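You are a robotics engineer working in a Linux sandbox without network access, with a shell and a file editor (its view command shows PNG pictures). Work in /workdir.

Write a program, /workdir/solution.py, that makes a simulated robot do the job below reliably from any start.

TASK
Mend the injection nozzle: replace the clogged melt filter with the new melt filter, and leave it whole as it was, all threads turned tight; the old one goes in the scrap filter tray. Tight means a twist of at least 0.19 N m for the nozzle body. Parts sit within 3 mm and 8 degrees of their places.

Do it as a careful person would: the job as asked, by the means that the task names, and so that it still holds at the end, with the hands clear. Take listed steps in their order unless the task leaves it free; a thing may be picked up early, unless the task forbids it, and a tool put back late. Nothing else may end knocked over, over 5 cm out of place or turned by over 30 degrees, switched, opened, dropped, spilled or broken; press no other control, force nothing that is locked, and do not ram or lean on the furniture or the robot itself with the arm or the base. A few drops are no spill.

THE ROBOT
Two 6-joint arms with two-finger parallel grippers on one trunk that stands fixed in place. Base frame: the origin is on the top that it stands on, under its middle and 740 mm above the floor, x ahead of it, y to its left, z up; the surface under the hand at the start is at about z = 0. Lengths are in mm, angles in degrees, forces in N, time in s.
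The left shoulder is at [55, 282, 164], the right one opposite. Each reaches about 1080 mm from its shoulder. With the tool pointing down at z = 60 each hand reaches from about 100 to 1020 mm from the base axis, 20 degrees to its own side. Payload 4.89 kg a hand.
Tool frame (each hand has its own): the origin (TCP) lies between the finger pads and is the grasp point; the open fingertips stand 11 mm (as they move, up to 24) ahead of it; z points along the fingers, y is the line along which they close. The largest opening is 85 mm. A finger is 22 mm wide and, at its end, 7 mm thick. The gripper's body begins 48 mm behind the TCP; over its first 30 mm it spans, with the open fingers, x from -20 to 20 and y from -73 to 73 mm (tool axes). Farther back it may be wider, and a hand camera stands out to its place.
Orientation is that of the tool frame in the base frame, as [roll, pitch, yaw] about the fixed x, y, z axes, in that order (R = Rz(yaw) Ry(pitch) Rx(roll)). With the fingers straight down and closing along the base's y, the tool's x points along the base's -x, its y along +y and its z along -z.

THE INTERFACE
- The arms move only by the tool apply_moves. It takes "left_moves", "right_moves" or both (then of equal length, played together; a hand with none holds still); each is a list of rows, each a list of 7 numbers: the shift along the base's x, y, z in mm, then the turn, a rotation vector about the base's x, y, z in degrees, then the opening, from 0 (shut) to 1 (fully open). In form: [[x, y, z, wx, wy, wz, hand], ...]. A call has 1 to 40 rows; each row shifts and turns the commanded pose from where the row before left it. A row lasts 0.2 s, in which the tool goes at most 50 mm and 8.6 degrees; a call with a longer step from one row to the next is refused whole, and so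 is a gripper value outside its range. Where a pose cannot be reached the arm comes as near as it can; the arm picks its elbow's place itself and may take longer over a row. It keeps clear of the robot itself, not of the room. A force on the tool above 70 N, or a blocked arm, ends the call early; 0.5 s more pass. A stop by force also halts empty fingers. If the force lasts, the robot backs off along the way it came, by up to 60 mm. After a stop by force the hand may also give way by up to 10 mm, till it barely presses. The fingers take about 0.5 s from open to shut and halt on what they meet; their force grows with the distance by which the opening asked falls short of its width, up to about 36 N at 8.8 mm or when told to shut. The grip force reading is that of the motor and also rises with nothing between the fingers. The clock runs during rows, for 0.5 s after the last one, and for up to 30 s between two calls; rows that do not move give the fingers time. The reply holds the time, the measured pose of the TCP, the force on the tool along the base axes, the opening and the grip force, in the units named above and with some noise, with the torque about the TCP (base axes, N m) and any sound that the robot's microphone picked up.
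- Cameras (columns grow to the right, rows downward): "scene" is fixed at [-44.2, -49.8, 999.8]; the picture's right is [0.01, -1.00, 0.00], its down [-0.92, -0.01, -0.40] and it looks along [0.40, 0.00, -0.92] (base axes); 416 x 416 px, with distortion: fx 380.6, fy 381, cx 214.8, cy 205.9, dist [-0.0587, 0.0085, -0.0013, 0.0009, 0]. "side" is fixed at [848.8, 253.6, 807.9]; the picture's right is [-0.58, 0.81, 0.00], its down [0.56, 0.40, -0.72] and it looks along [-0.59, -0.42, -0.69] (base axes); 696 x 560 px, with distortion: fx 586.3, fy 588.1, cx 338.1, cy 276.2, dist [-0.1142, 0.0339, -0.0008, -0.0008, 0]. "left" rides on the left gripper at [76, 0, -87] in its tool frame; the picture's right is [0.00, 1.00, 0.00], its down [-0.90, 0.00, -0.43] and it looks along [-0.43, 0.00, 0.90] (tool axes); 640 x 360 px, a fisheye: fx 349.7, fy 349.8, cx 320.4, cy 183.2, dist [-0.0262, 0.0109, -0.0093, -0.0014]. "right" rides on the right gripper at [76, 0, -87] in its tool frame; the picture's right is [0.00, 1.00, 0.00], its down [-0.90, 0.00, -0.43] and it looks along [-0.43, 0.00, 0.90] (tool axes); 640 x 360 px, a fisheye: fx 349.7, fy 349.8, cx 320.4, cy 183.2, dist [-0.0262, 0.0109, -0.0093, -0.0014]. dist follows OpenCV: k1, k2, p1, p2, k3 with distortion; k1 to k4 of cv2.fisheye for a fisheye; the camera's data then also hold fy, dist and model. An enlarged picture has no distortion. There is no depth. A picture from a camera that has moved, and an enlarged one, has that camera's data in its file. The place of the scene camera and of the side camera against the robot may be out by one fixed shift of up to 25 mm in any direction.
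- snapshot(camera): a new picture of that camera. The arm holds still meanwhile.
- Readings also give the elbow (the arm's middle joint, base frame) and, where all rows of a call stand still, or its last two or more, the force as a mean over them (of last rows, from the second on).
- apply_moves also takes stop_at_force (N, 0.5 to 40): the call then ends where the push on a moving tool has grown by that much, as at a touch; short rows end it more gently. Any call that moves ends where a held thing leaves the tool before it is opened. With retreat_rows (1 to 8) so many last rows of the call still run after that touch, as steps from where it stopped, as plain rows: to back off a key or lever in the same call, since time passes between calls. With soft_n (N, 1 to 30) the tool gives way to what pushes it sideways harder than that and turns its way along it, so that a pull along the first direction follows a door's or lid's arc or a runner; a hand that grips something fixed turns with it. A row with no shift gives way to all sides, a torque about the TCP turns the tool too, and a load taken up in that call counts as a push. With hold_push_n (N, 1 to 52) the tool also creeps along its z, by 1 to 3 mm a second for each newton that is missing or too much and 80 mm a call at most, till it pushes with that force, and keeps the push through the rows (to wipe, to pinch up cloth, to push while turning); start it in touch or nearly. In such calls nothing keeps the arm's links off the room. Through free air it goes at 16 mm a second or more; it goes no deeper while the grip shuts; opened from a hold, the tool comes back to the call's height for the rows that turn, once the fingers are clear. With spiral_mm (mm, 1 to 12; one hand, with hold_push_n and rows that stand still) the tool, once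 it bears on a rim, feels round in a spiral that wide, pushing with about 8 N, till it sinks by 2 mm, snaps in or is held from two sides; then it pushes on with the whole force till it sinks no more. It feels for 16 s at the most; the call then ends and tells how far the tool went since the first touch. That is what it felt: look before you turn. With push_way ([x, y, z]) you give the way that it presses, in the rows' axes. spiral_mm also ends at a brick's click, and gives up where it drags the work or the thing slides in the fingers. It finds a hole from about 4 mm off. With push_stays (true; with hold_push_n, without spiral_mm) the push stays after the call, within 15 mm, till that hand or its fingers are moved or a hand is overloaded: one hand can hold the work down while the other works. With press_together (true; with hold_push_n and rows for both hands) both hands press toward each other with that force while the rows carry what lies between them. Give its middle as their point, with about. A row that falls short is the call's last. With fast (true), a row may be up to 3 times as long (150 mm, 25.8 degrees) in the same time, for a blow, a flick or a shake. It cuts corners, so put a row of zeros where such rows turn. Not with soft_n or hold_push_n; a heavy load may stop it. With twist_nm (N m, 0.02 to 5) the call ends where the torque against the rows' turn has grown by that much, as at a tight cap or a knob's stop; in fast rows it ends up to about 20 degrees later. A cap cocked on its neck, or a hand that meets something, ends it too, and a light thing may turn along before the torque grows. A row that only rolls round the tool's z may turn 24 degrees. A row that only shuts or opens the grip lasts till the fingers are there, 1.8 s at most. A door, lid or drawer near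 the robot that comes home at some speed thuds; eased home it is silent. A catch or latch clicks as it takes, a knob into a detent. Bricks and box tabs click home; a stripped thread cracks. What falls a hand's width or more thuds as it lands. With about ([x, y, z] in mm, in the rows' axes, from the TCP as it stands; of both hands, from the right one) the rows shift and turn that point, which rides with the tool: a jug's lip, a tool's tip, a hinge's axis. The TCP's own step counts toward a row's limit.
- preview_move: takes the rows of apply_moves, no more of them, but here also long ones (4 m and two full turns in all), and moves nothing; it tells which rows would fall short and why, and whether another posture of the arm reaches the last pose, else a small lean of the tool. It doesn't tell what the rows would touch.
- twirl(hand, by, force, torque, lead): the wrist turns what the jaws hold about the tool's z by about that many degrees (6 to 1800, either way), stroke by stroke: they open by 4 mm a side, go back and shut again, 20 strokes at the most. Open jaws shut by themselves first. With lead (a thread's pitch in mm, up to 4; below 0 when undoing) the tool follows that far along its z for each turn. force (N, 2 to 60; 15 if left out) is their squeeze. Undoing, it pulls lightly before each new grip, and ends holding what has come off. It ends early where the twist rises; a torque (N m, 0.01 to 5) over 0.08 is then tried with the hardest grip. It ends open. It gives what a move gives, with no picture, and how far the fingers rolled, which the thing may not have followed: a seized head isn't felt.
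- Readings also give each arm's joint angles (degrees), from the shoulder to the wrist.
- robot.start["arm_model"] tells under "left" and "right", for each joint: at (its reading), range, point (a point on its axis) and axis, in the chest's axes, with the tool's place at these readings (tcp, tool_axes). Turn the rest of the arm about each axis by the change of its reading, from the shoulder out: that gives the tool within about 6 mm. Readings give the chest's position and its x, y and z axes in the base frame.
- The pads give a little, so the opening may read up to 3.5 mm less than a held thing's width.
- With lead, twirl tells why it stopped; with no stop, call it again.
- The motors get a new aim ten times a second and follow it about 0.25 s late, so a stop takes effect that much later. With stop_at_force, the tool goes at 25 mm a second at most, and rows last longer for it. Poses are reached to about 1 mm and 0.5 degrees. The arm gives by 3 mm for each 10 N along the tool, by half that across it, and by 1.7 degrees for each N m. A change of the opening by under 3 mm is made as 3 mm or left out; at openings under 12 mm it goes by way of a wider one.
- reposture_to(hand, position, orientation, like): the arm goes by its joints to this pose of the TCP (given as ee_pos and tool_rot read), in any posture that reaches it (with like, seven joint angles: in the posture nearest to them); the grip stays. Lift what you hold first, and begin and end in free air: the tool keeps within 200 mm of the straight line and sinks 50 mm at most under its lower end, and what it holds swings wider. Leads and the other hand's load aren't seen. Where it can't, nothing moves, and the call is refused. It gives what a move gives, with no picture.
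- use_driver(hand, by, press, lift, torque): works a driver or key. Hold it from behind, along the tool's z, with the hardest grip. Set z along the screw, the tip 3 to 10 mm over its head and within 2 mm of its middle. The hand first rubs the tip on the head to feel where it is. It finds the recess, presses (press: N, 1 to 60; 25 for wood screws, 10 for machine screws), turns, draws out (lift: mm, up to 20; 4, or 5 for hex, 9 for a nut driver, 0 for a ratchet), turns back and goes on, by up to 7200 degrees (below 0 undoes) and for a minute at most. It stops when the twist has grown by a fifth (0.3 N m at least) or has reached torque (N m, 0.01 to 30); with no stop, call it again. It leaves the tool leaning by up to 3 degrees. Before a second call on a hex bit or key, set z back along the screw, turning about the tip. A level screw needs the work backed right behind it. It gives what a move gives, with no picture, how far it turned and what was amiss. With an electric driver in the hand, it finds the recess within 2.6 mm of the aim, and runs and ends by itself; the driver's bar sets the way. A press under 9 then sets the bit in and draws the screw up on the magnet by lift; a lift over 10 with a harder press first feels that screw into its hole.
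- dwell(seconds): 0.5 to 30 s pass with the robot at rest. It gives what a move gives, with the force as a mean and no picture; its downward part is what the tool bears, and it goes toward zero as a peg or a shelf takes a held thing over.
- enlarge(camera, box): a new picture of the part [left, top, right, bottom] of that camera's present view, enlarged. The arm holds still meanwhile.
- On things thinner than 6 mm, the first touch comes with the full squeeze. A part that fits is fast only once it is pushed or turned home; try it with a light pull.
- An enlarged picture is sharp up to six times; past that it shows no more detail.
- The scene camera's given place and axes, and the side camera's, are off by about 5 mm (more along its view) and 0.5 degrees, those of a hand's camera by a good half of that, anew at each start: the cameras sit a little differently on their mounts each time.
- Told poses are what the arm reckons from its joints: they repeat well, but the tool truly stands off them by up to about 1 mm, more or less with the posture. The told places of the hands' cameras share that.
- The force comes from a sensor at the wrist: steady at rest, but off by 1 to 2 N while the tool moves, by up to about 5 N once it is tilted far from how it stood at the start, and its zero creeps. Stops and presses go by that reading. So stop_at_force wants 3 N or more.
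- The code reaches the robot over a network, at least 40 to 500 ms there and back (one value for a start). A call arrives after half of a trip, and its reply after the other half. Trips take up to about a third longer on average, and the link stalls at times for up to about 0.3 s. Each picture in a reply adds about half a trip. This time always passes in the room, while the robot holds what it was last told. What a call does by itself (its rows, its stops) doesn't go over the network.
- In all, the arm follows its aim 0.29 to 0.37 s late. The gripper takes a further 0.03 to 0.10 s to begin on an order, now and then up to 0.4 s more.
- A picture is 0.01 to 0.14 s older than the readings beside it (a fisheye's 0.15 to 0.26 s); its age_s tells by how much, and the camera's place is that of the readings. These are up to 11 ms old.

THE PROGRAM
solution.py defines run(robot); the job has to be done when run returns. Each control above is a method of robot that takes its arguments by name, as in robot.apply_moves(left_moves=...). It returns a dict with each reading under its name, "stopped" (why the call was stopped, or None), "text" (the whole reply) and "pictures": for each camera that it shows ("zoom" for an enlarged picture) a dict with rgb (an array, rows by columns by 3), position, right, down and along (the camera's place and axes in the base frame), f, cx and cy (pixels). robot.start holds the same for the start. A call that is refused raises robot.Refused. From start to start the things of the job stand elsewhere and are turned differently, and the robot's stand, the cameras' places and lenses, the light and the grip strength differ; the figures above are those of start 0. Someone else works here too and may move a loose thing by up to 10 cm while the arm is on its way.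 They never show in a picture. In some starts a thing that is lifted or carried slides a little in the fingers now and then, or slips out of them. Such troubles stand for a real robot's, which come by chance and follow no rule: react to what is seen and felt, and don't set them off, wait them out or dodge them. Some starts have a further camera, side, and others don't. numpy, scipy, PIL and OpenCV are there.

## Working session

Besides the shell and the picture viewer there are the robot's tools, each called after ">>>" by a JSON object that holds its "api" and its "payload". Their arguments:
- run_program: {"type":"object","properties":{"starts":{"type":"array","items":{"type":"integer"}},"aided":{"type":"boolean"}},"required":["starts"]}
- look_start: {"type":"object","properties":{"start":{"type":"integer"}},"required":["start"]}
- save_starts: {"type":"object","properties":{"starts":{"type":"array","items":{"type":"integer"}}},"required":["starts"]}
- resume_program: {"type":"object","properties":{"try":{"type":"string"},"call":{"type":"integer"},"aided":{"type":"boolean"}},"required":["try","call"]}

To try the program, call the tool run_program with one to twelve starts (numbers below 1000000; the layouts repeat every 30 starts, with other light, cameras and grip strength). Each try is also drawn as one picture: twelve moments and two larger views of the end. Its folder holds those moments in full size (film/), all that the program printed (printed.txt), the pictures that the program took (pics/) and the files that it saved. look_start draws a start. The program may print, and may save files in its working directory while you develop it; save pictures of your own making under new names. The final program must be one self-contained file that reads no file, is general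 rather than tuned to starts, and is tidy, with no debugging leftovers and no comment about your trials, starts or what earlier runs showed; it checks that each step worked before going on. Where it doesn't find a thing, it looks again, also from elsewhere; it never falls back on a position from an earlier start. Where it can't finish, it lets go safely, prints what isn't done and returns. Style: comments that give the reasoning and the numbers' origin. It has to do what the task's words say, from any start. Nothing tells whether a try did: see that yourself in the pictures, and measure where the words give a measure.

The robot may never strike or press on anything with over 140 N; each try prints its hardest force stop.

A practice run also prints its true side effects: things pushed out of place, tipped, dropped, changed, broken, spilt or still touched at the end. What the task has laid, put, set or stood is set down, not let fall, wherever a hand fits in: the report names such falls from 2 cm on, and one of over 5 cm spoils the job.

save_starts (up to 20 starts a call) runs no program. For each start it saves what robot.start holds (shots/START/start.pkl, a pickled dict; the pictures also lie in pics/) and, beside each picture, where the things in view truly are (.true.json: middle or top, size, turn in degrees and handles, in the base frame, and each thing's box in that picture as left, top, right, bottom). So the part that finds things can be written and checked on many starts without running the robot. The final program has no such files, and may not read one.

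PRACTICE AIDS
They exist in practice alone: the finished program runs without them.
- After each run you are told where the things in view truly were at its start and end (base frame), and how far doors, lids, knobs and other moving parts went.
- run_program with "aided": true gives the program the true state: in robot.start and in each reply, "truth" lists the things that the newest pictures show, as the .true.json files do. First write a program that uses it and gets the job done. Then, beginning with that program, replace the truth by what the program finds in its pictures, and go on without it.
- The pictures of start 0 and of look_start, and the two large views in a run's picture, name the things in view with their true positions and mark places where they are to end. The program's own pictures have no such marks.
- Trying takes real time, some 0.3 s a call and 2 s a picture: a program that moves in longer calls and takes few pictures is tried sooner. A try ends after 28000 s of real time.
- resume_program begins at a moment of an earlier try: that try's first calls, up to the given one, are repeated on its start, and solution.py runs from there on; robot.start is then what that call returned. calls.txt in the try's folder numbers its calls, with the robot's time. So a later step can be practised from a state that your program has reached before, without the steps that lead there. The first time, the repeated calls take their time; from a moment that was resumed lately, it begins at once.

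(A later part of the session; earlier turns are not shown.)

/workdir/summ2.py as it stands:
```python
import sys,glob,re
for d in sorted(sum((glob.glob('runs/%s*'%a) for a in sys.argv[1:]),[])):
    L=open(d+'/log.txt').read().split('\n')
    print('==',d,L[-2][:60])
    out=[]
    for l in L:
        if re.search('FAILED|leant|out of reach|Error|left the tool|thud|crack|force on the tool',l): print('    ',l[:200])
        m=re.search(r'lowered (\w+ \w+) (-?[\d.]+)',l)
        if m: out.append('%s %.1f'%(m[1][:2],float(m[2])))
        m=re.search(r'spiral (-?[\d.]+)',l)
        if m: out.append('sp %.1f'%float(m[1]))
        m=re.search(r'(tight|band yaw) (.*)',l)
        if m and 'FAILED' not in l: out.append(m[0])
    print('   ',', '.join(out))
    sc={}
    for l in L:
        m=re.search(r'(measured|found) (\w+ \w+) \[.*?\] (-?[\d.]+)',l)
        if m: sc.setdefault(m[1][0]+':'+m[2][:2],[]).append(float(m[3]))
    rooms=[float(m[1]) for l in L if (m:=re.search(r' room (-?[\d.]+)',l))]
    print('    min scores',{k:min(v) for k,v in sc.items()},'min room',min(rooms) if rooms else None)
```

>>> {"api": "run_program", "payload": {"starts": [120,121,122,123,124,125,126,127,128,129,130,131]}}

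```text
start 120: the program ran to its end; ended at 418 s after 173 calls; force stops 0; side effects: none; picture: runs/029_start120/film.png
truly, at the start (base frame, mm): new melt filter middle [313.0, 41.0, 23.0], turned -177.0 degrees; heater band middle [297.0, -40.0, 78.0], turned -90.0 degrees; nozzle body middle [300.0, -40.0, 85.0], turned -90.0 degrees; scrap top [205.0, 104.0, 4.0], turned -79.0 degrees; nozzle leaflet middle [468.0, -115.0, 133.0], turned -96.0 degrees; filter block middle [290.0, -240.0, 9.0], turned -90.0 degrees; brass bush middle [576.0, 440.0, 15.0], turned 180.0 degrees; brass bush middle [574.0, 479.0, 15.0], turned 180.0 degrees; parts bin middle [650.0, 480.0, 60.0], turned -89.0 degrees
truly, at the end (base frame, mm): new melt filter middle [300.0, -40.0, 65.0], turned 174.0 degrees; heater band middle [298.0, -40.0, 78.0], turned -91.0 degrees; nozzle body middle [300.0, -40.0, 85.0], turned -85.0 degrees; clogged melt filter middle [201.0, 105.0, 27.0], turned -86.0 degrees; scrap top [205.0, 104.0, 4.0], turned -79.0 degrees; nozzle leaflet middle [468.0, -115.0, 133.0], turned -96.0 degrees; filter block middle [290.0, -240.0, 9.0], turned -90.0 degrees

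start 121: the program ran to its end; ended at 381 s after 181 calls; force stops 0; side effects: none; picture: runs/029_start121/film.png
truly, at the start (base frame, mm): new melt filter middle [377.0, -146.0, 23.0], turned -50.0 degrees; heater band middle [297.0, -90.0, 78.0], turned -90.0 degrees; nozzle body middle [300.0, -90.0, 85.0], turned -90.0 degrees; scrap top [248.0, 101.0, 4.0], turned -89.0 degrees; parts bin middle [650.0, -610.0, 60.0], turned -89.0 degrees; sealing ring middle [591.0, -582.0, 8.0], turned -180.0 degrees; sealing ring middle [652.0, -581.0, 8.0], turned 180.0 degrees; sealing ring middle [590.0, -636.0, 8.0], turned -180.0 degrees; nozzle leaflet middle [608.0, -67.0, 133.0], turned -77.0 degrees; sealing ring middle [649.0, -638.0, 8.0], turned 180.0 degrees; filter block middle [290.0, -290.0, 9.0], turned -90.0 degrees; scrap filter tray middle [248.0, 101.0, 13.0], turned -89.0 degrees
truly, at the end (base frame, mm): new melt filter middle [300.0, -90.0, 65.0], turned -53.0 degrees; heater band middle [297.0, -90.0, 78.0], turned -91.0 degrees; nozzle body middle [300.0, -90.0, 85.0], turned -93.0 degrees; clogged melt filter middle [249.0, 103.0, 27.0], turned -78.0 degrees; scrap top [248.0, 101.0, 4.0], turned -89.0 degrees; parts bin middle [650.0, -610.0, 60.0], turned -89.0 degrees; sealing ring middle [591.0, -582.0, 8.0], turned -180.0 degrees; sealing ring middle [652.0, -581.0, 8.0], turned 180.0 degrees; sealing ring middle [590.0, -636.0, 8.0], turned -180.0 degrees; sealing ring middle [649.0, -638.0, 8.0], turned 180.0 degrees; nozzle leaflet middle [608.0, -67.0, 133.0], turned -77.0 degrees; brass bush middle [576.0, 390.0, 15.0], turned -180.0 degrees; parts bin middle [650.0, 430.0, 60.0], turned -89.0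 degrees; filter block middle [290.0, -290.0, 9.0], turned -90.0 degrees

start 122: the program ran to its end; ended at 378 s after 174 calls; force stops 0; side effects: none; picture: runs/029_start122/film.png
truly, at the start (base frame, mm): new melt filter middle [147.0, -33.0, 23.0], turned 106.0 degrees; heater band middle [247.0, 10.0, 78.0], turned -90.0 degrees; nozzle body middle [250.0, 10.0, 85.0], turned -90.0 degrees; scrap top [163.0, 179.0, 4.0], turned -86.0 degrees; brass bush middle [526.0, 490.0, 15.0], turned -180.0 degrees; parts bin middle [600.0, 530.0, 60.0], turned -89.0 degrees; brass bush middle [524.0, 529.0, 15.0], turned -180.0 degrees; nozzle leaflet middle [452.0, 36.0, 133.0], turned -100.0 degrees; brass bush middle [524.0, 571.0, 15.0], turned -180.0 degrees; brass bush middle [576.0, 572.0, 15.0], turned -180.0 degrees
truly, at the end (base frame, mm): new melt filter middle [250.0, 10.0, 65.0], turned 125.0 degrees; heater band middle [248.0, 10.0, 78.0], turned -89.0 degrees; nozzle body middle [250.0, 10.0, 85.0], turned -89.0 degrees; clogged melt filter middle [160.0, 177.0, 27.0], turned -79.0 degrees; scrap top [163.0, 179.0, 4.0], turned -86.0 degrees; nozzle leaflet middle [452.0, 36.0, 133.0], turned -100.0 degrees

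start 123: the program ran to its end; ended at 399 s after 175 calls; force stops 0; side effects: none; picture: runs/029_start123/film.png
truly, at the start (base frame, mm): new melt filter middle [238.0, -120.0, 23.0], turned 147.0 degrees; heater band middle [247.0, -40.0, 78.0], turned -90.0 degrees; nozzle body middle [250.0, -40.0, 85.0], turned -90.0 degrees; scrap top [169.0, 213.0, 4.0], turned -100.0 degrees; nozzle leaflet middle [553.0, -42.0, 133.0], turned -71.0 degrees
truly, at the end (base frame, mm): new melt filter middle [250.0, -40.0, 65.0], turned 154.0 degrees; heater band middle [247.0, -40.0, 78.0], turned -90.0 degrees; nozzle body middle [250.0, -40.0, 85.0], turned -88.0 degrees; clogged melt filter middle [172.0, 194.0, 27.0], turned -70.0 degrees; scrap top [169.0, 212.0, 4.0], turned -100.0 degrees; nozzle leaflet middle [553.0, -42.0, 133.0], turned -71.0 degrees

start 124: the program ran to its end; ended at 455 s after 201 calls; force stops 0; side effects: none; picture: runs/029_start124/film.png
truly, at the start (base frame, mm): new melt filter middle [218.0, -98.0, 23.0], turned 108.0 degrees; heater band middle [247.0, 10.0, 78.0], turned -90.0 degrees; nozzle body middle [250.0, 10.0, 85.0], turned -90.0 degrees; scrap top [105.0, 122.0, 4.0], turned -67.0 degrees; nozzle leaflet middle [451.0, 94.0, 133.0], turned -73.0 degrees; filter block middle [240.0, -190.0, 9.0], turned -90.0 degrees
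truly, at the end (base frame, mm): new melt filter middle [250.0, 10.0, 65.0], turned 118.0 degrees; heater band middle [247.0, 10.0, 78.0], turned -90.0 degrees; nozzle body middle [250.0, 10.0, 85.0], turned 87.0 degrees; clogged melt filter middle [105.0, 124.0, 27.0], turned -96.0 degrees; scrap top [105.0, 122.0, 4.0], turned -67.0 degrees; nozzle leaflet middle [451.0, 94.0, 133.0], turned -73.0 degrees; filter block middle [240.0, -190.0, 9.0], turned -90.0 degrees
#67 FAILED take_off_body the nozzle body left the fingers

start 125: the program ran to its end; ended at 1302 s after 643 calls; force stops 2, the hardest at 125 N; side effects: none; picture: runs/029_start125/film.png
truly, at the start (base frame, mm): new melt filter middle [719.0, 412.0, 23.0], turned 17.0 degrees; heater band middle [853.0, 190.0, 78.0], turned 90.0 degrees; nozzle body middle [850.0, 190.0, 85.0], turned 90.0 degrees; scrap top [988.0, 38.0, 4.0], turned 112.0 degrees; nozzle leaflet middle [626.0, 151.0, 133.0], turned 110.0 degrees; parts bin middle [500.0, 710.0, 60.0], turned 91.0 degrees; parts bin middle [500.0, -330.0, 60.0], turned 91.0 degrees; sealing ring middle [559.0, 682.0, 8.0], turned 0.0 degrees
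truly, at the end (base frame, mm): new melt filter middle [924.0, 296.0, 23.0], turned 15.0 degrees; heater band middle [883.0, 73.0, 16.0], turned 81.0 degrees; nozzle body middle [802.0, 296.0, 45.0], turned 131.0 degrees; clogged melt filter middle [888.0, 170.0, 21.0], turned 0.0 degrees; scrap top [988.0, 38.0, 4.0], turned 112.0 degrees; filter block middle [860.0, 390.0, 9.0], turned 90.0 degrees; scrap filter tray middle [988.0, 38.0, 13.0], turned 112.0 degrees; nozzle leaflet middle [696.0, 187.0, 67.0], turned 115.0 degrees; brass bush middle [574.0, -290.0, 15.0], turned 0.0 degrees
#87 FAILED scrap_old_filter the clogged filter left the fingers
#244 FAILED scrap_old_filter the left arm did not get where it was sent (stopped in row 31 (left hand): the force on th
#246 FAILED scrap_old_filter the left arm did not get where it was sent (stopped in row 17 (left hand): the force on th
#398 FAILED scrap_old_filter the clogged filter cannot be taken as it has to be
#458 FAILED scrap_old_filter the clogged filter cannot be taken as it has to be
#519 FAILED scrap_old_filter the clogged filter cannot be taken as it has to be
#580 FAILED scrap_old_filter the clogged filter cannot be taken as it has to be
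#641 FAILED scrap_old_filter the clogged filter cannot be taken as it has to be
Stopped because the clogged filter cannot be taken as it has to be. Not done: put the clogged filter in the scrap tray; put the new filter in; screw the nozzle body on tight; put the heater band back; take the hands clear.

start 126: the program ran to its end; ended at 457 s after 223 calls; force stops 0; side effects: none; picture: runs/029_start126/film.png
truly, at the start (base frame, mm): new melt filter middle [259.0, -18.0, 23.0], turned -164.0 degrees; heater band middle [247.0, 60.0, 78.0], turned -90.0 degrees; nozzle body middle [250.0, 60.0, 85.0], turned -90.0 degrees; scrap top [130.0, 190.0, 4.0], turned -98.0 degrees; nozzle leaflet middle [454.0, -36.0, 133.0], turned -77.0 degrees; brass bush middle [526.0, 540.0, 15.0], turned -180.0 degrees
truly, at the end (base frame, mm): new melt filter middle [250.0, 60.0, 65.0], turned -158.0 degrees; heater band middle [248.0, 60.0, 78.0], turned -91.0 degrees; nozzle body middle [250.0, 60.0, 85.0], turned -93.0 degrees; clogged melt filter middle [147.0, 187.0, 27.0], turned 50.0 degrees; scrap top [130.0, 190.0, 4.0], turned -98.0 degrees; nozzle leaflet middle [454.0, -36.0, 133.0], turned -77.0 degrees
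#35 FAILED take_off_band the heater band left the fingers
#190 FAILED slide_on_band the heater band is not where it was

start 127: the program ran to its end; ended at 420 s after 208 calls; force stops 0; side effects: none; picture: runs/029_start127/film.png
truly, at the start (base frame, mm): new melt filter middle [826.0, 111.0, 23.0], turned 125.0 degrees; heater band middle [853.0, 190.0, 78.0], turned 90.0 degrees; nozzle body middle [850.0, 190.0, 85.0], turned 90.0 degrees; scrap top [852.0, -90.0, 4.0], turned 81.0 degrees; parts bin middle [500.0, -330.0, 60.0], turned 91.0 degrees; nozzle leaflet middle [639.0, 73.0, 133.0], turned 101.0 degrees; brass bush middle [574.0, -290.0, 15.0], turned 0.0 degrees; brass bush middle [576.0, -329.0, 15.0], turned 0.0 degrees; brass bush middle [524.0, -372.0, 15.0], turned 0.0 degrees; brass bush middle [576.0, -371.0, 15.0], turned 0.0 degrees
truly, at the end (base frame, mm): new melt filter middle [850.0, 190.0, 65.0], turned 131.0 degrees; heater band middle [853.0, 190.0, 78.0], turned 90.0 degrees; nozzle body middle [850.0, 190.0, 85.0], turned 95.0 degrees; clogged melt filter middle [856.0, -64.0, 27.0], turned 104.0 degrees; scrap top [852.0, -90.0, 4.0], turned 81.0 degrees; parts bin middle [500.0, -330.0, 60.0], turned 91.0 degrees; brass bush middle [574.0, -290.0, 15.0], turned 0.0 degrees; brass bush middle [576.0, -329.0, 15.0], turned 0.0 degrees; nozzle leaflet middle [639.0, 73.0, 133.0], turned 101.0 degrees; brass bush middle [524.0, -372.0, 15.0], turned 0.0 degrees; brass bush middle [576.0, -371.0, 15.0], turned 0.0 degrees
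#163 FAILED slide_on_band the heater band left the fingers

start 128: the program ran to its end; ended at 396 s after 175 calls; force stops 0; side effects: none; picture: runs/029_start128/film.png
truly, at the start (base frame, mm): new melt filter middle [324.0, -202.0, 23.0], turned -57.0 degrees; heater band middle [247.0, -140.0, 78.0], turned -90.0 degrees; nozzle body middle [250.0, -140.0, 85.0], turned -90.0 degrees; scrap top [171.0, 128.0, 4.0], turned -88.0 degrees; nozzle leaflet middle [541.0, -140.0, 133.0], turned -84.0 degrees; sealing ring middle [541.0, -632.0, 8.0], turned -180.0 degrees; filter block middle [240.0, -340.0, 9.0], turned -90.0 degrees; parts bin middle [600.0, -660.0, 60.0], turned -89.0 degrees; sealing ring middle [602.0, -631.0, 8.0], turned 180.0 degrees; sealing ring middle [540.0, -686.0, 8.0], turned -180.0 degrees; sealing ring middle [599.0, -688.0, 8.0], turned 180.0 degrees
truly, at the end (base frame, mm): new melt filter middle [250.0, -140.0, 65.0], turned -59.0 degrees; heater band middle [248.0, -140.0, 78.0], turned -90.0 degrees; nozzle body middle [250.0, -140.0, 85.0], turned -96.0 degrees; clogged melt filter middle [170.0, 127.0, 27.0], turned -76.0 degrees; scrap top [171.0, 128.0, 4.0], turned -88.0 degrees; nozzle leaflet middle [541.0, -140.0, 133.0], turned -84.0 degrees; parts bin middle [600.0, 380.0, 60.0], turned -89.0 degrees; brass bush middle [526.0, 340.0, 15.0], turned -180.0 degrees; brass bush middle [524.0, 379.0, 15.0], turned -180.0 degrees; brass bush middle [524.0, 421.0, 15.0], turned -180.0 degrees; brass bush middle [576.0, 422.0, 15.0], turned -180.0 degrees

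start 129: the program ran to its end; ended at 411 s after 182 calls; force stops 0; side effects: none; picture: runs/029_start129/film.png
truly, at the start (base frame, mm): new melt filter middle [260.0, -89.0, 23.0], turned 106.0 degrees; heater band middle [297.0, 10.0, 78.0], turned -90.0 degrees; nozzle body middle [300.0, 10.0, 85.0], turned -90.0 degrees; scrap top [178.0, 130.0, 4.0], turned -94.0 degrees; nozzle leaflet middle [503.0, 136.0, 133.0], turned -81.0 degrees; brass bush middle [576.0, 490.0, 15.0], turned -180.0 degrees; filter block middle [290.0, -190.0, 9.0], turned -90.0 degrees
truly, at the end (base frame, mm): new melt filter middle [300.0, 10.0, 65.0], turned 117.0 degrees; heater band middle [297.0, 10.0, 78.0], turned -90.0 degrees; nozzle body middle [300.0, 10.0, 85.0], turned -86.0 degrees; clogged melt filter middle [180.0, 131.0, 27.0], turned -89.0 degrees; scrap top [178.0, 130.0, 4.0], turned -94.0 degrees; nozzle leaflet middle [503.0, 136.0, 133.0], turned -81.0 degrees; filter block middle [290.0, -190.0, 9.0], turned -90.0 degrees

start 130: the program ran to its end; ended at 359 s after 178 calls; force stops 0; side effects: none; picture: runs/029_start130/film.png
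truly, at the start (base frame, mm): new melt filter middle [176.0, -168.0, 23.0], turned 156.0 degrees; heater band middle [297.0, -40.0, 78.0], turned -90.0 degrees; nozzle body middle [300.0, -40.0, 85.0], turned -90.0 degrees; scrap top [200.0, 116.0, 4.0], turned -68.0 degrees; nozzle leaflet middle [556.0, -71.0, 133.0], turned -103.0 degrees
truly, at the end (base frame, mm): new melt filter middle [300.0, -40.0, 65.0], turned 175.0 degrees; heater band middle [297.0, -41.0, 78.0], turned -90.0 degrees; nozzle body middle [300.0, -40.0, 85.0], turned -89.0 degrees; clogged melt filter middle [204.0, 114.0, 27.0], turned -85.0 degrees; scrap top [200.0, 115.0, 4.0], turned -68.0 degrees

start 131: the program ran to its end; ended at 393 s after 201 calls; force stops 0; side effects: none; picture: runs/029_start131/film.png
truly, at the start (base frame, mm): new melt filter middle [930.0, 169.0, 23.0], turned -81.0 degrees; heater band middle [853.0, 190.0, 78.0], turned 90.0 degrees; nozzle body middle [850.0, 190.0, 85.0], turned 90.0 degrees; scrap top [958.0, -23.0, 4.0], turned 100.0 degrees; nozzle leaflet middle [582.0, 279.0, 133.0], turned 76.0 degrees; brass bush middle [574.0, -290.0, 15.0], turned 0.0 degrees; parts bin middle [500.0, -330.0, 60.0], turned 91.0 degrees; brass bush middle [576.0, -329.0, 15.0], turned 0.0 degrees; brass bush middle [576.0, -371.0, 15.0], turned 0.0 degrees; brass bush middle [524.0, -372.0, 15.0], turned 0.0 degrees
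truly, at the end (base frame, mm): new melt filter middle [850.0, 190.0, 65.0], turned -80.0 degrees; heater band middle [853.0, 190.0, 78.0], turned 93.0 degrees; nozzle body middle [850.0, 190.0, 85.0], turned 89.0 degrees; clogged melt filter middle [957.0, -23.0, 27.0], turned 78.0 degrees; scrap top [958.0, -23.0, 4.0], turned 100.0 degrees; nozzle leaflet middle [582.0, 279.0, 133.0], turned 76.0 degrees; parts bin middle [500.0, -330.0, 60.0], turned 91.0 degrees; brass bush middle [574.0, -290.0, 15.0], turned 0.0 degrees; brass bush middle [576.0, -329.0, 15.0], turned 0.0 degrees; brass bush middle [524.0, -372.0, 15.0], turned 0.0 degrees; brass bush middle [576.0, -371.0, 15.0], turned 0.0 degrees
#167 FAILED slide_on_band the heater band is not where it was
```

```bash
cd /workdir && python3 summ2.py 029 | cut -c1-260
```

```text
== runs/029_start120 END calls 173 t=418 real 625 cpu 25 MB 298
    he 0.1, no -0.1, cl 0.1, ne 0.1, no 9.8, sp 0.3, tight 0.29, he 0.2, band yaw 179.00 180.00
    min scores {'f:ne': 0.57, 'm:he': 0.48, 'm:no': 0.61, 'm:cl': 0.5, 'm:ne': 0.65} min room 8.88
== runs/029_start121 END calls 181 t=381 real 583 cpu 21 MB 299
    he -0.3, no 1.0, cl 12.9, ne 1.0, no 10.1, sp 0.3, tight 0.35, he 0.3, band yaw 178.00 179.00
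    min scores {'f:ne': 0.49, 'm:he': 0.51, 'm:no': 0.67, 'm:cl': 0.56, 'm:ne': 0.57} min room 8.76
== runs/029_start122 END calls 174 t=378 real 587 cpu 20 MB 299
    he 0.5, no 0.4, cl 0.1, ne -0.1, no 12.6, sp 2.7, sp 2.5, tight 0.30, he 0.1, band yaw 180.00 180.00
    min scores {'f:ne': 0.46, 'm:he': 0.46, 'm:no': 0.67, 'm:cl': 0.53, 'm:ne': 0.52} min room 8.97
== runs/029_start123 END calls 175 t=399 real 610 cpu 25 MB 297
    he -0.3, no 1.2, cl -0.1, ne 14.9, sp 0.1, no 10.1, sp 0.3, tight 0.31, he 0.4, band yaw 179.00 179.00
    min scores {'f:ne': 0.48, 'm:he': 0.45, 'm:no': 0.66, 'm:cl': 0.55, 'm:ne': 0.63} min room 8.82
== runs/029_start124 END calls 201 t=455 real 675 cpu 28 MB 299
        #67 STOP stopped in row 8 (left hand): the held thing left the tool; the commanded pose is now the measured one
     #67 t=158 lifted nozzle body [-2.7  4.3 14.1] 12.20 stopped in row 8 (left hand): the held thing left the tool; the commanded pose is now the 
     #67 t=158 FAILED take_off_body the nozzle body left the fingers
    he -0.1, no 0.1, cl 2.4, ne -0.1, no 9.9, sp 0.1, tight 0.33, he 0.1, band yaw 180.00 180.00
    min scores {'f:ne': 0.44, 'm:he': 0.45, 'm:no': 0.69, 'f:no': 0.69, 'm:cl': 0.49, 'm:ne': 0.54} min room 8.42
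== runs/029_start125 END calls 643 t=1302 real 1913 cpu 425 MB 300
        #87 STOP stopped in row 7 (right hand): the held thing left the tool; the commanded pose is now the measured one
     #87 t=174 FAILED scrap_old_filter the clogged filter left the fingers
        #244 STOP stopped in row 31 (left hand): the force on the tool passed its limit at 90 N (the readings are from after the stop); the commande
     #244 t=581 FAILED scrap_old_filter the left arm did not get where it was sent (stopped in row 31 (left hand): the force on th
        #246 STOP stopped in row 17 (left hand): the force on the tool passed its limit at 125 N (the readings are from after the stop); the command
     #246 t=585 FAILED scrap_old_filter the left arm did not get where it was sent (stopped in row 17 (left hand): the force on th
     #398 t=909 FAILED scrap_old_filter the clogged filter cannot be taken as it has to be
     #458 t=1006 FAILED scrap_old_filter the clogged filter cannot be taken as it has to be
     #519 t=1104 FAILED scrap_old_filter the clogged filter cannot be taken as it has to be
     #580 t=1202 FAILED scrap_old_filter the clogged filter cannot be taken as it has to be
     #641 t=1298 FAILED scrap_old_filter the clogged filter cannot be taken as it has to be
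    he -0.4, no 1.1, cl 0.0, cl -0.1, cl 0.1, cl 0.4, cl 0.0, cl 0.0, cl 0.0, cl -0.1, cl 0.0, cl -0.1, cl 0.0, cl 0.0, cl 0.0, cl -0.0, cl 0.1, cl 0.0, cl 0.0, cl 0.2, cl 15.3, cl 0.0
    min scores {'f:ne': 0.43, 'm:he': 0.44, 'm:no': 0.65, 'm:cl': 0.55, 'f:cl': 0.02} min room -43.17
== runs/029_start126 END calls 223 t=457 real 696 cpu 34 MB 299
        #35 STOP stopped in row 13 (left hand): the held thing left the tool; the commanded pose is now the measured one
     #35 t=67 lifted heater band [-0.4  0.5  4.3] 10.80 stopped in row 13 (left hand): the held thing left the tool; the commanded pose is now the
     #35 t=67 FAILED take_off_band the heater band left the fingers
     #190 t=396 FAILED slide_on_band the heater band is not where it was
    he -0.1, no 0.0, cl 5.3, ne 0.3, no 0.7, tight 0.37, he 0.2, band yaw 179.00 180.00
    min scores {'f:ne': 0.5, 'm:he': 0.47, 'f:he': 0.47, 'm:no': 0.67, 'm:cl': 0.54, 'm:ne': 0.69} min room 8.79
== runs/029_start127 END calls 208 t=420 real 646 cpu 29 MB 304
        #163 STOP stopped in row 5 (left hand): the held thing left the tool; the commanded pose is now the measured one
     #163 t=339 FAILED slide_on_band the heater band left the fingers
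    he -0.3, no -0.2, cl -0.4, ne -0.1, no 11.7, sp -0.1, tight 0.29, he 0.2, band yaw 6.00 1.00, band yaw 2.00 1.00
    min scores {'f:ne': 0.52, 'm:he': 0.53, 'm:no': 0.65, 'm:cl': 0.54, 'm:ne': 0.62, 'f:he': 0.52} min room 9.09
== runs/029_start128 END calls 175 t=396 real 615 cpu 29 MB 310
    he -0.3, no 0.0, cl -0.1, ne 0.0, no 0.2, tight 0.38, he 0.3, band yaw 180.00 180.00
    min scores {'f:ne': 0.46, 'm:he': 0.47, 'm:no': 0.66, 'm:cl': 0.51, 'm:ne': 0.52} min room 8.73
== runs/029_start129 END calls 182 t=411 real 605 cpu 20 MB 300
    he 1.1, no 0.6, cl -0.4, ne -0.1, no 0.6, tight 0.29, he 0.2, band yaw 180.00 180.00
    min scores {'f:ne': 0.49, 'm:he': 0.48, 'm:no': 0.67, 'm:cl': 0.56, 'm:ne': 0.5} min room 8.72
== runs/029_start130 END calls 178 t=358 real 551 cpu 21 MB 300
    he -0.3, no 0.4, cl 0.0, ne 14.1, sp 0.1, no 9.8, sp 0.3, tight 0.31, he 0.4, band yaw 180.00 180.00
    min scores {'f:ne': 0.47, 'm:he': 0.46, 'm:no': 0.66, 'm:cl': 0.49, 'm:ne': 0.54} min room 8.18
== runs/029_start131 END calls 201 t=392 real 614 cpu 26 MB 300
     #167 t=327 FAILED slide_on_band the heater band is not where it was
    he -0.0, no 0.4, cl 2.5, ne -0.1, no 10.0, sp 0.4, tight 0.34, he 0.3, band yaw 2.00 1.00
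    min scores {'f:ne': 0.59, 'm:he': 0.05, 'm:no': 0.64, 'm:cl': 0.6, 'm:ne': 0.57, 'f:he': 0.49} min room 7.18
```

```bash
cd /workdir && awk '/STEP scrap_old/{f=1} f' runs/029_start125/log.txt | cut -c1-200 | head -190
```

```text
#75 t=152 STEP scrap_old_filter
#76 t=156 travel right [ 837.9  146.2  140.9 -105.    40. ] room 12.00 need 11.00 tries 4 wait 1 start 12.00
#76 t=156 travel left [530. 286. 440.   0.   0.] room 12.00 need 11.00 tries 0 wait 0 start 12.00
#81 t=164 measured clogged filter [850.4 188.3  42. ] 0.55 off [ 0.4 -3.2  0. ] sight [0.1 0.2]
#84 t=170 took clogged filter 17.60 [ 0.2 -0.6  1.1  0.1  0. ] [ 1.8 -1.9  0.6]
#85 t=172 lifted clogged filter [ 1.4 -1.3 -0.1] 17.60 None
#85 t=172 travel right [ 973.6   35.8   92.  -131.    40. ] room 11.43 need 11.00 tries 0 wait 0 start 12.00
   #87 STOP stopped in row 7 (right hand): the held thing left the tool; the commanded pose is now the measured one
#87 t=174 FAILED scrap_old_filter the clogged filter left the fingers
#89 t=177 travel left [ 880.8   95.5  216.7 -161.6   10. ] room 12.00 need 11.00 tries 0 wait 1 start 12.00
#89 t=177 travel right [ 530. -286.  440.    0.    0.] room 12.00 need 11.00 tries 0 wait 0 start 12.00
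#94 t=187 candidate [995.  101.5  23.    0.   90.    0.3]
#94 t=187 travel left [958.9 132.9 154.6 139.   20. ] room -25.57 need 11.00 tries 339 wait 0 start 12.00
#94 t=187 travel right [ 936.5   26.7  187.5 -128.    30. ] room 12.00 need 11.00 tries 0 wait 1 start 12.00
#94 t=187 travel left [530. 286. 440.   0.   0.] room 12.00 need 11.00 tries 0 wait 0 start 12.00
#99 t=202 travel left [958.9 132.9 154.6 139.   20. ] room 12.00 need 11.00 tries 0 wait 1 start 12.00
#99 t=202 travel right [ 530. -286.  440.    0.    0.] room 12.00 need 11.00 tries 0 wait 0 start 12.00
#104 t=212 found clogged filter [1000.   100.9   10.4    0.    90. ] 0.10
#104 t=212 candidate [887.  221.5  35.    0.   90.    0.3]
#104 t=212 travel left [887.  221.5 175.  145.6   0. ] room 12.00 need 11.00 tries 0 wait 0 start 12.00
#107 t=221 travel left [887.  221.5 175.   -4.4   0. ] room 12.00 need 11.00 tries 0 wait 0 start 12.00
#110 t=227 found clogged filter [863.1 203.8  27.7 312.8   3.8] 0.16
#110 t=227 candidate [893.  137.5  23.    0.   90.    0.2]
#110 t=227 travel left [897.2 161.5 160.9  80.   10. ] room 12.00 need 11.00 tries 42 wait 0 start 12.00
#113 t=239 travel left [ 882.8  115.5  160.9 -115.    10. ] room 11.11 need 11.00 tries 165 wait 0 start 12.00
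#116 t=247 found clogged filter [883.2 137.5   1.    0.   90. ] 0.21
#116 t=247 travel left [896.  139.4 216.7 123.4  10. ] room 10.31 need 11.00 tries 158 wait 0 start 12.00
#119 t=263 candidate [995.   98.5  23.    0.   90.    0.3]
#119 t=263 travel left [959.  130.1 154.6 138.8  20. ] room 12.00 need 11.00 tries 0 wait 0 start 12.00
#122 t=265 travel left [959.  130.1 154.6 138.8  20. ] room 12.00 need 11.00 tries 0 wait 0 start 12.00
#125 t=267 found clogged filter [1001.   100.2    1.     0.    90. ] 0.19
#125 t=267 candidate [887.  221.5  35.    0.   90.    0.3]
#125 t=267 travel left [887.  221.5 175.  145.6   0. ] room 12.00 need 11.00 tries 0 wait 0 start 12.00
#128 t=276 travel left [887.  221.5 175.   -4.4   0. ] room 12.00 need 11.00 tries 0 wait 0 start 12.00
#131 t=282 found clogged filter [870.1 221.9  25.9   0.   90. ] 0.17
#131 t=282 candidate [941.   77.5  23.    0.   90.    0.3]
#131 t=282 travel left [917.4  83.  160.9 -13.1 -10. ] room 12.00 need 11.00 tries 0 wait 0 start 12.00
#134 t=291 travel left [919.6  89.  160.9 -28.1 -10. ] room 12.00 need 11.00 tries 0 wait 0 start 12.00
#137 t=292 found clogged filter [936.8  77.5   8.1   0.   90. ] 0.12
#137 t=292 travel left [1001.3  202.9  259.8  140.5   30. ] room 6.70 need 11.00 tries 195 wait 0 start 12.00
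#140 t=308 candidate [953.  128.5  23.    0.   90.    0.2]
#140 t=308 travel left [934.4 144.1 160.9 140.1  10. ] room 11.94 need 10.94 tries 0 wait 0 start 11.94
#143 t=310 travel left [934.4 144.1 160.9 140.1  10. ] room 12.00 need 11.00 tries 0 wait 0 start 12.00
#146 t=312 found clogged filter [934.7 121.8  22.9   0.   90. ] 0.03
#146 t=312 candidate [986.   -6.5  23.    0.   90.    0.2]
#146 t=312 travel left [924.   12.7 201.5 -17.2 -20. ] room -0.95 need 11.00 tries 339 wait 0 start 12.00
#149 t=328 travel left [931.   28.1 201.5 -32.2 -20. ] room 11.07 need 10.07 tries 0 wait 0 start 11.07
#152 t=330 found clogged filter [968.4 -21.9  14.7   0.   90. ] 0.14
#152 t=330 candidate [1037.    26.5   41.     0.    90.     0.2]
#152 t=330 travel left [969.4  93.3 205.5 135.4  30. ] room -17.14 need 11.00 tries 331 wait 0 start 12.00
#152 t=330 travel right [ 949.   -69.2  266.2 -132.6   30. ] room 12.00 need 11.00 tries 0 wait 1 start 12.00
#152 t=330 travel left [530. 286. 440.   0.   0.] room 12.00 need 11.00 tries 0 wait 0 start 12.00
#157 t=349 travel left [969.4  93.3 205.5 135.4  30. ] room 12.00 need 11.00 tries 0 wait 0 start 12.00
#160 t=355 found clogged filter [1032.     9.6   28.4    0.    90. ] 0.02
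#160 t=355 travel left [964.1 334.2 206.7 134.7  20. ] room 12.00 need 11.00 tries 0 wait 0 start 12.00
#163 t=364 candidate [848.  248.5  35.    0.   90.    0.2]
#163 t=364 travel left [848.  248.5 175.  132.3   0. ] room 12.00 need 11.00 tries 0 wait 0 start 12.00
#166 t=367 travel left [848.  248.5 175.  -17.7   0. ] room 12.00 need 11.00 tries 0 wait 0 start 12.00
#169 t=372 found clogged filter [852.3 229.2  25.8   0.   90. ] 0.12
#169 t=372 candidate [893.  251.5  23.    0.   90.    0.2]
#169 t=372 travel left [893.  251.5 163.  -17.4   0. ] room 12.00 need 11.00 tries 0 wait 0 start 12.00
#172 t=382 travel left [893.  251.5 163.  132.6   0. ] room 12.00 need 11.00 tries 0 wait 0 start 12.00
#175 t=388 found clogged filter [874.1 243.1  15.9   0.   90. ] 0.08
#175 t=388 candidate [902.  158.5  23.    0.   90.    0.2]
#175 t=388 travel left [887.6 178.1 160.9 126.5  10. ] room 12.00 need 11.00 tries 0 wait 0 start 12.00
#178 t=397 travel left [ 892.3  136.2  160.9 -113.5   10. ] room 9.63 need 11.00 tries 111 wait 0 start 12.00
#181 t=406 found clogged filter [888.6 171.   18.7  90.   -0.5] 0.25
#181 t=406 travel left [817.  280.7 220.   44.6   0. ] room 12.00 need 11.00 tries 0 wait 0 start 12.00
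#184 t=419 candidate [863.  242.5  35.    0.   90.    0.2]
#184 t=419 travel left [863.  242.5 175.   41.9   0. ] room 12.00 need 11.00 tries 0 wait 0 start 12.00
#187 t=422 travel left [ 863.   242.5  175.  -108.1    0. ] room 12.00 need 11.00 tries 0 wait 0 start 12.00
#190 t=427 found clogged filter [864.7 232.5  34.3   0.   90. ] 0.11
#190 t=427 candidate [983.  116.5  23.    0.   90.    0.2]
#190 t=427 travel left [ 938.   100.4  154.6 -160.3   20. ] room 12.00 need 11.00 tries 0 wait 0 start 12.00
#193 t=438 travel left [955.8 155.9 154.6 124.7  20. ] room -43.17 need 11.00 tries 349 wait 0 start 12.00
#193 t=438 travel right [ 925.8   40.7  187.5 -127.    30. ] room 12.00 need 11.00 tries 0 wait 1 start 12.00
#193 t=438 travel left [530. 286. 440.   0.   0.] room 12.00 need 11.00 tries 0 wait 0 start 12.00
#198 t=449 found clogged filter [1002.1  101.9    5.4    0.    90. ] 0.16
#198 t=449 candidate [809.  245.5  35.    0.   90.    0.2]
#198 t=449 travel left [809.  245.5 175.   -3.1   0. ] room 12.00 need 11.00 tries 0 wait 0 start 12.00
#201 t=461 travel left [ 809.   245.5  175.  -153.1    0. ] room 12.00 need 11.00 tries 0 wait 0 start 12.00
#204 t=466 found clogged filter [825.2 244.   19.8   0.   90. ] 0.20
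#204 t=466 travel left [717.  107.5 220.  -14.8   0. ] room 12.00 need 11.00 tries 0 wait 0 start 12.00
#207 t=479 candidate [815.  215.5  35.    0.   90.    0.2]
#207 t=479 travel left [815.  215.5 175.   -5.3   0. ] room 12.00 need 11.00 tries 0 wait 0 start 12.00
#210 t=481 travel left [ 815.   215.5  175.  -155.3    0. ] room 12.00 need 11.00 tries 0 wait 0 start 12.00
#213 t=487 found clogged filter [827.8 223.5  25.3   0.   90. ] 0.14
#213 t=487 candidate [830.  137.5  35.    0.   90.    0.2]
#213 t=487 travel left [ 830.   137.5  175.  -160.7    0. ] room 12.00 need 11.00 tries 0 wait 1 start 12.00
#213 t=487 travel right [ 530. -286.  440.    0.    0.] room 12.00 need 11.00 tries 0 wait 0 start 12.00
#218 t=501 travel left [830.  137.5 175.  -10.7   0. ] room 12.00 need 11.00 tries 0 wait 0 start 12.00
#221 t=506 found clogged filter [837.  141.7  44.9   0.   90. ] 0.17
#221 t=506 candidate [794.  137.5  23.    0.   90.    0.1]
#221 t=506 travel left [794.  137.5 163.  -11.2   0. ] room 12.00 need 11.00 tries 0 wait 0 start 12.00
#224 t=516 travel left [ 794.   137.5  163.  -161.2    0. ] room 12.00 need 11.00 tries 0 wait 0 start 12.00
#227 t=521 found clogged filter [811.4 153.2   8.9 109.2  -2.9] 0.03
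#227 t=521 travel left [813.1 -27.7 216.7  95.9  10. ] room 12.00 need 11.00 tries 46 wait 0 start 12.00
#230 t=539 candidate [1016.    -3.5   23.     0.    90.     0.3]
#230 t=539 travel left [950.7  65.5 187.5 133.5  30. ] room 12.00 need 11.00 tries 0 wait 0 start 12.00
#233 t=542 travel left [950.7  65.5 187.5 133.5  30. ] room 12.00 need 11.00 tries 0 wait 0 start 12.00
#236 t=544 found clogged filter [1033.7    6.5   28.     0.    90. ] 0.10
#236 t=544 candidate [617.  -57.5   9.  285.    0.    0.2]
#236 t=544 travel left [ 608.5  -89.3  196.1 -105.1   10. ] room 3.32 need 11.00 tries 331 wait 0 start 12.00
#239 t=564 travel left [ 584.   -57.4  196.1 -180.1   10. ] room 10.97 need 9.97 tries 0 wait 0 start 10.97
#242 t=568 found clogged filter [627.8 -61.1   6.1  20.8  -2.8] 0.20
#242 t=568 candidate [953.  -33.5  23.    0.   90.    0.2]
#242 t=568 travel left [921.8   2.8 154.6 130.8  20. ] room -0.21 need 11.00 tries 339 wait 0 start 12.00
   #244 apply_moves ['stops so far: 1, the hardest at 90 N']
   #244 STOP stopped in row 31 (left hand): the force on the tool passed its limit at 90 N (the readings are from after the stop); the commande
#244 t=581 FAILED scrap_old_filter the left arm did not get where it was sent (stopped in row 31 (left hand): the force on th
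#244 t=581 travel left [ 880.8   95.5  216.7 -161.6   10. ] room 12.00 need 11.00 tries 0 wait 0 start 12.00
   #246 apply_moves ['stops so far: 2, the hardest at 125 N']
   #246 STOP stopped in row 17 (left hand): the force on the tool passed its limit at 125 N (the readings are from after the stop); the command
#246 t=585 FAILED scrap_old_filter the left arm did not get where it was sent (stopped in row 17 (left hand): the force on th
#246 t=585 travel left [896.  139.4 216.7 123.4  10. ] room 6.00 need 5 tries 71 wait 0 start 4.66
   #248 apply_moves ['stops so far: 2, the hardest at 125 N']
#249 t=594 candidate [995.  101.5  23.    0.   90.    0.3]
#249 t=594 travel left [958.9 132.9 154.6 139.   20. ] room 12.00 need 11.00 tries 0 wait 0 start 12.00
   #251 apply_moves ['stops so far: 2, the hardest at 125 N']
#252 t=596 travel left [958.9 132.9 154.6 139.   20. ] room 12.00 need 11.00 tries 0 wait 0 start 12.00
   #254 apply_moves ['stops so far: 2, the hardest at 125 N']
#255 t=598 found clogged filter [1001.   100.8    3.8    0.    90. ] 0.21
#255 t=598 candidate [941.   77.5  23.    0.   90.    0.3]
#255 t=598 travel left [917.4  83.  160.9 -13.1 -10. ] room 5.49 need 11.00 tries 265 wait 0 start 12.00
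   #257 apply_moves ['stops so far: 2, the hardest at 125 N']
#258 t=615 travel left [919.6  89.  160.9 -28.1 -10. ] room 12.00 need 11.00 tries 0 wait 0 start 12.00
   #260 apply_moves ['stops so far: 2, the hardest at 125 N']
#261 t=617 found clogged filter [938.9  78.3   5.7   0.   90. ] 0.10
#261 t=617 candidate [884.  131.5  35.    0.   90.    0.2]
#261 t=617 travel left [ 873.6  109.6  172.9 -115.5   10. ] room 12.00 need 11.00 tries 66 wait 0 start 12.00
   #263 apply_moves ['stops so far: 2, the hardest at 125 N']
#264 t=629 travel left [888.5 155.4 172.9  79.5  10. ] room 7.71 need 11.00 tries 111 wait 0 start 12.00
   #266 apply_moves ['stops so far: 2, the hardest at 125 N']
#267 t=637 found clogged filter [883.4 146.5  41.3   0.   90. ] 0.14
#267 t=637 travel left [888.5 132.9 216.7 138.4  10. ] room 12.00 need 11.00 tries 0 wait 0 start 12.00
   #269 apply_moves ['stops so far: 2, the hardest at 125 N']
#270 t=647 candidate [995.   98.5  23.    0.   90.    0.3]
#270 t=647 travel left [959.  130.1 154.6 138.8  20. ] room 12.00 need 11.00 tries 0 wait 0 start 12.00
   #272 apply_moves ['stops so far: 2, the hardest at 125 N']
#273 t=649 travel left [959.  130.1 154.6 138.8  20. ] room 12.00 need 11.00 tries 0 wait 0 start 12.00
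   #275 apply_moves ['stops so far: 2, the hardest at 125 N']
#276 t=651 found clogged filter [1001.5   99.9    1.     0.    90. ] 0.24
#276 t=651 candidate [962.   23.5  23.    0.   90.    0.3]
#276 t=651 travel left [928.7  57.9 154.6 134.1  20. ] room 12.00 need 11.00 tries 0 wait 0 start 12.00
   #278 apply_moves ['stops so far: 2, the hardest at 125 N']
#279 t=660 travel left [928.7  57.9 154.6 134.1  20. ] room 12.00 need 11.00 tries 0 wait 0 start 12.00
   #281 apply_moves ['stops so far: 2, the hardest at 125 N']
#282 t=662 found clogged filter [965.3   9.2  11.1   0.   90. ] 0.16
#282 t=662 candidate [941.   77.5  23.    0.   90.    0.2]
#282 t=662 travel left [917.4  83.  160.9 -13.1 -10. ] room 2.15 need 11.00 tries 349 wait 0 start 12.00
   #284 apply_moves ['stops so far: 2, the hardest at 125 N']
#285 t=680 travel left [919.6  89.  160.9 -28.1 -10. ] room 12.00 need 11.00 tries 0 wait 0 start 12.00
   #287 apply_moves ['stops so far: 2, the hardest at 125 N']
#288 t=682 found clogged filter [921.1  60.   39.8 294.    3.3] 0.08
#288 t=682 travel left [1001.3  202.9  259.8  140.5   30. ] room 6.35 need 11.00 tries 195 wait 0 start 12.00
   #290 apply_moves ['stops so far: 2, the hardest at 125 N']
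#291 t=698 candidate [896.   77.5  23.    0.   90.    0.3]
#291 t=698 travel left [878.5  94.3 160.9 136.2  10. ] room 12.00 need 11.00 tries 0 wait 0 start 12.00
   #293 apply_moves ['stops so far: 2, the hardest at 125 N']
#294 t=701 travel left [895.5 101.8 160.9  91.2  10. ] room 11.92 need 10.92 tries 0 wait 0 start 12.00
   #296 apply_moves ['stops so far: 2, the hardest at 125 N']
#297 t=704 found clogged filter [893.4  73.9  38.7 296.   -0.4] 0.19
#297 t=704 candidate [953.  131.5  23.    0.   90.    0.2]
#297 t=704 travel left [934.3 147.1 160.9 140.3  10. ] room 12.00 need 11.00 tries 0 wait 0 start 12.00
   #299 apply_moves ['stops so far: 2, the hardest at 125 N']
#300 t=714 travel left [934.3 147.1 160.9 140.3  10. ] room 12.00 need 11.00 tries 0 wait 0 start 12.00
   #302 apply_moves ['stops so far: 2, the hardest at 125 N']
#303 t=716 found clogged filter [934.4 121.9  23.8   0.   90. ] 0.04
#303 t=716 candidate [947.   80.5  23.    0.   90.    0.2]
#303 t=716 travel left [964.1 334.2 206.7 134.7  20. ] room 12.00 need 11.00 tries 0 wait 0 start 12.00
   #305 apply_moves ['stops so far: 2, the hardest at 125 N']
#306 t=726 candidate [896.   80.5  23.    0.   90.    0.4]
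#306 t=726 travel left [883.4 101.3 160.9 121.4  10. ] room 12.00 need 11.00 tries 0 wait 0 start 12.00
   #308 apply_moves ['stops so far: 2, the hardest at 125 N']
#309 t=730 travel left [ 879.3   62.9  160.9 -133.6   10. ] room 2.89 need 10.85 tries 349 wait 0 start 12.00
   #311 apply_moves ['stops so far: 2, the hardest at 125 N']
#312 t=742 found clogged filter [895.6  76.3  10.1 116.4   1.1] 0.13
#312 t=742 candidate [893.    8.5  23.    0.   90.    0.2]
#312 t=742 travel left [ 869.2    3.5  160.9 -168.    10. ] room 11.17 need 10.17 tries 0 wait 0 start 11.17
   #314 apply_moves ['stops so far: 2, the hardest at 125 N']
#315 t=753 travel left [882.   30.2 160.9 117.   10. ] room -13.86 need 11.00 tries 349 wait 0 start 12.00
#315 t=753 travel right [ 877.1   -9.8  160.9 -131.    10. ] room 12.00 need 11.00 tries 0 wait 1 start 12.00
#315 t=753 travel left [530. 286. 440.   0.   0.] room 12.00 need 11.00 tries 0 wait 0 start 12.00
   #317 apply_moves ['stops so far: 2, the hardest at 125 N']
   #319 apply_moves ['stops so far: 2, the hardest at 125 N']
#320 t=768 found clogged filter [890.2  27.6  21.1   0.   90. ] 0.02
#320 t=768 candidate [848.  248.5  35.    0.   90.    0.2]
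#320 t=768 travel left [848.  248.5 175.   -2.7   0. ] room 12.00 need 11.00 tries 0 wait 0 start 12.00
   #322 apply_moves ['stops so far: 2, the hardest at 125 N']
#323 t=774 travel left [ 848.   248.5  175.  -152.7    0. ] room 12.00 need 11.00 tries 0 wait 0 start 12.00
```

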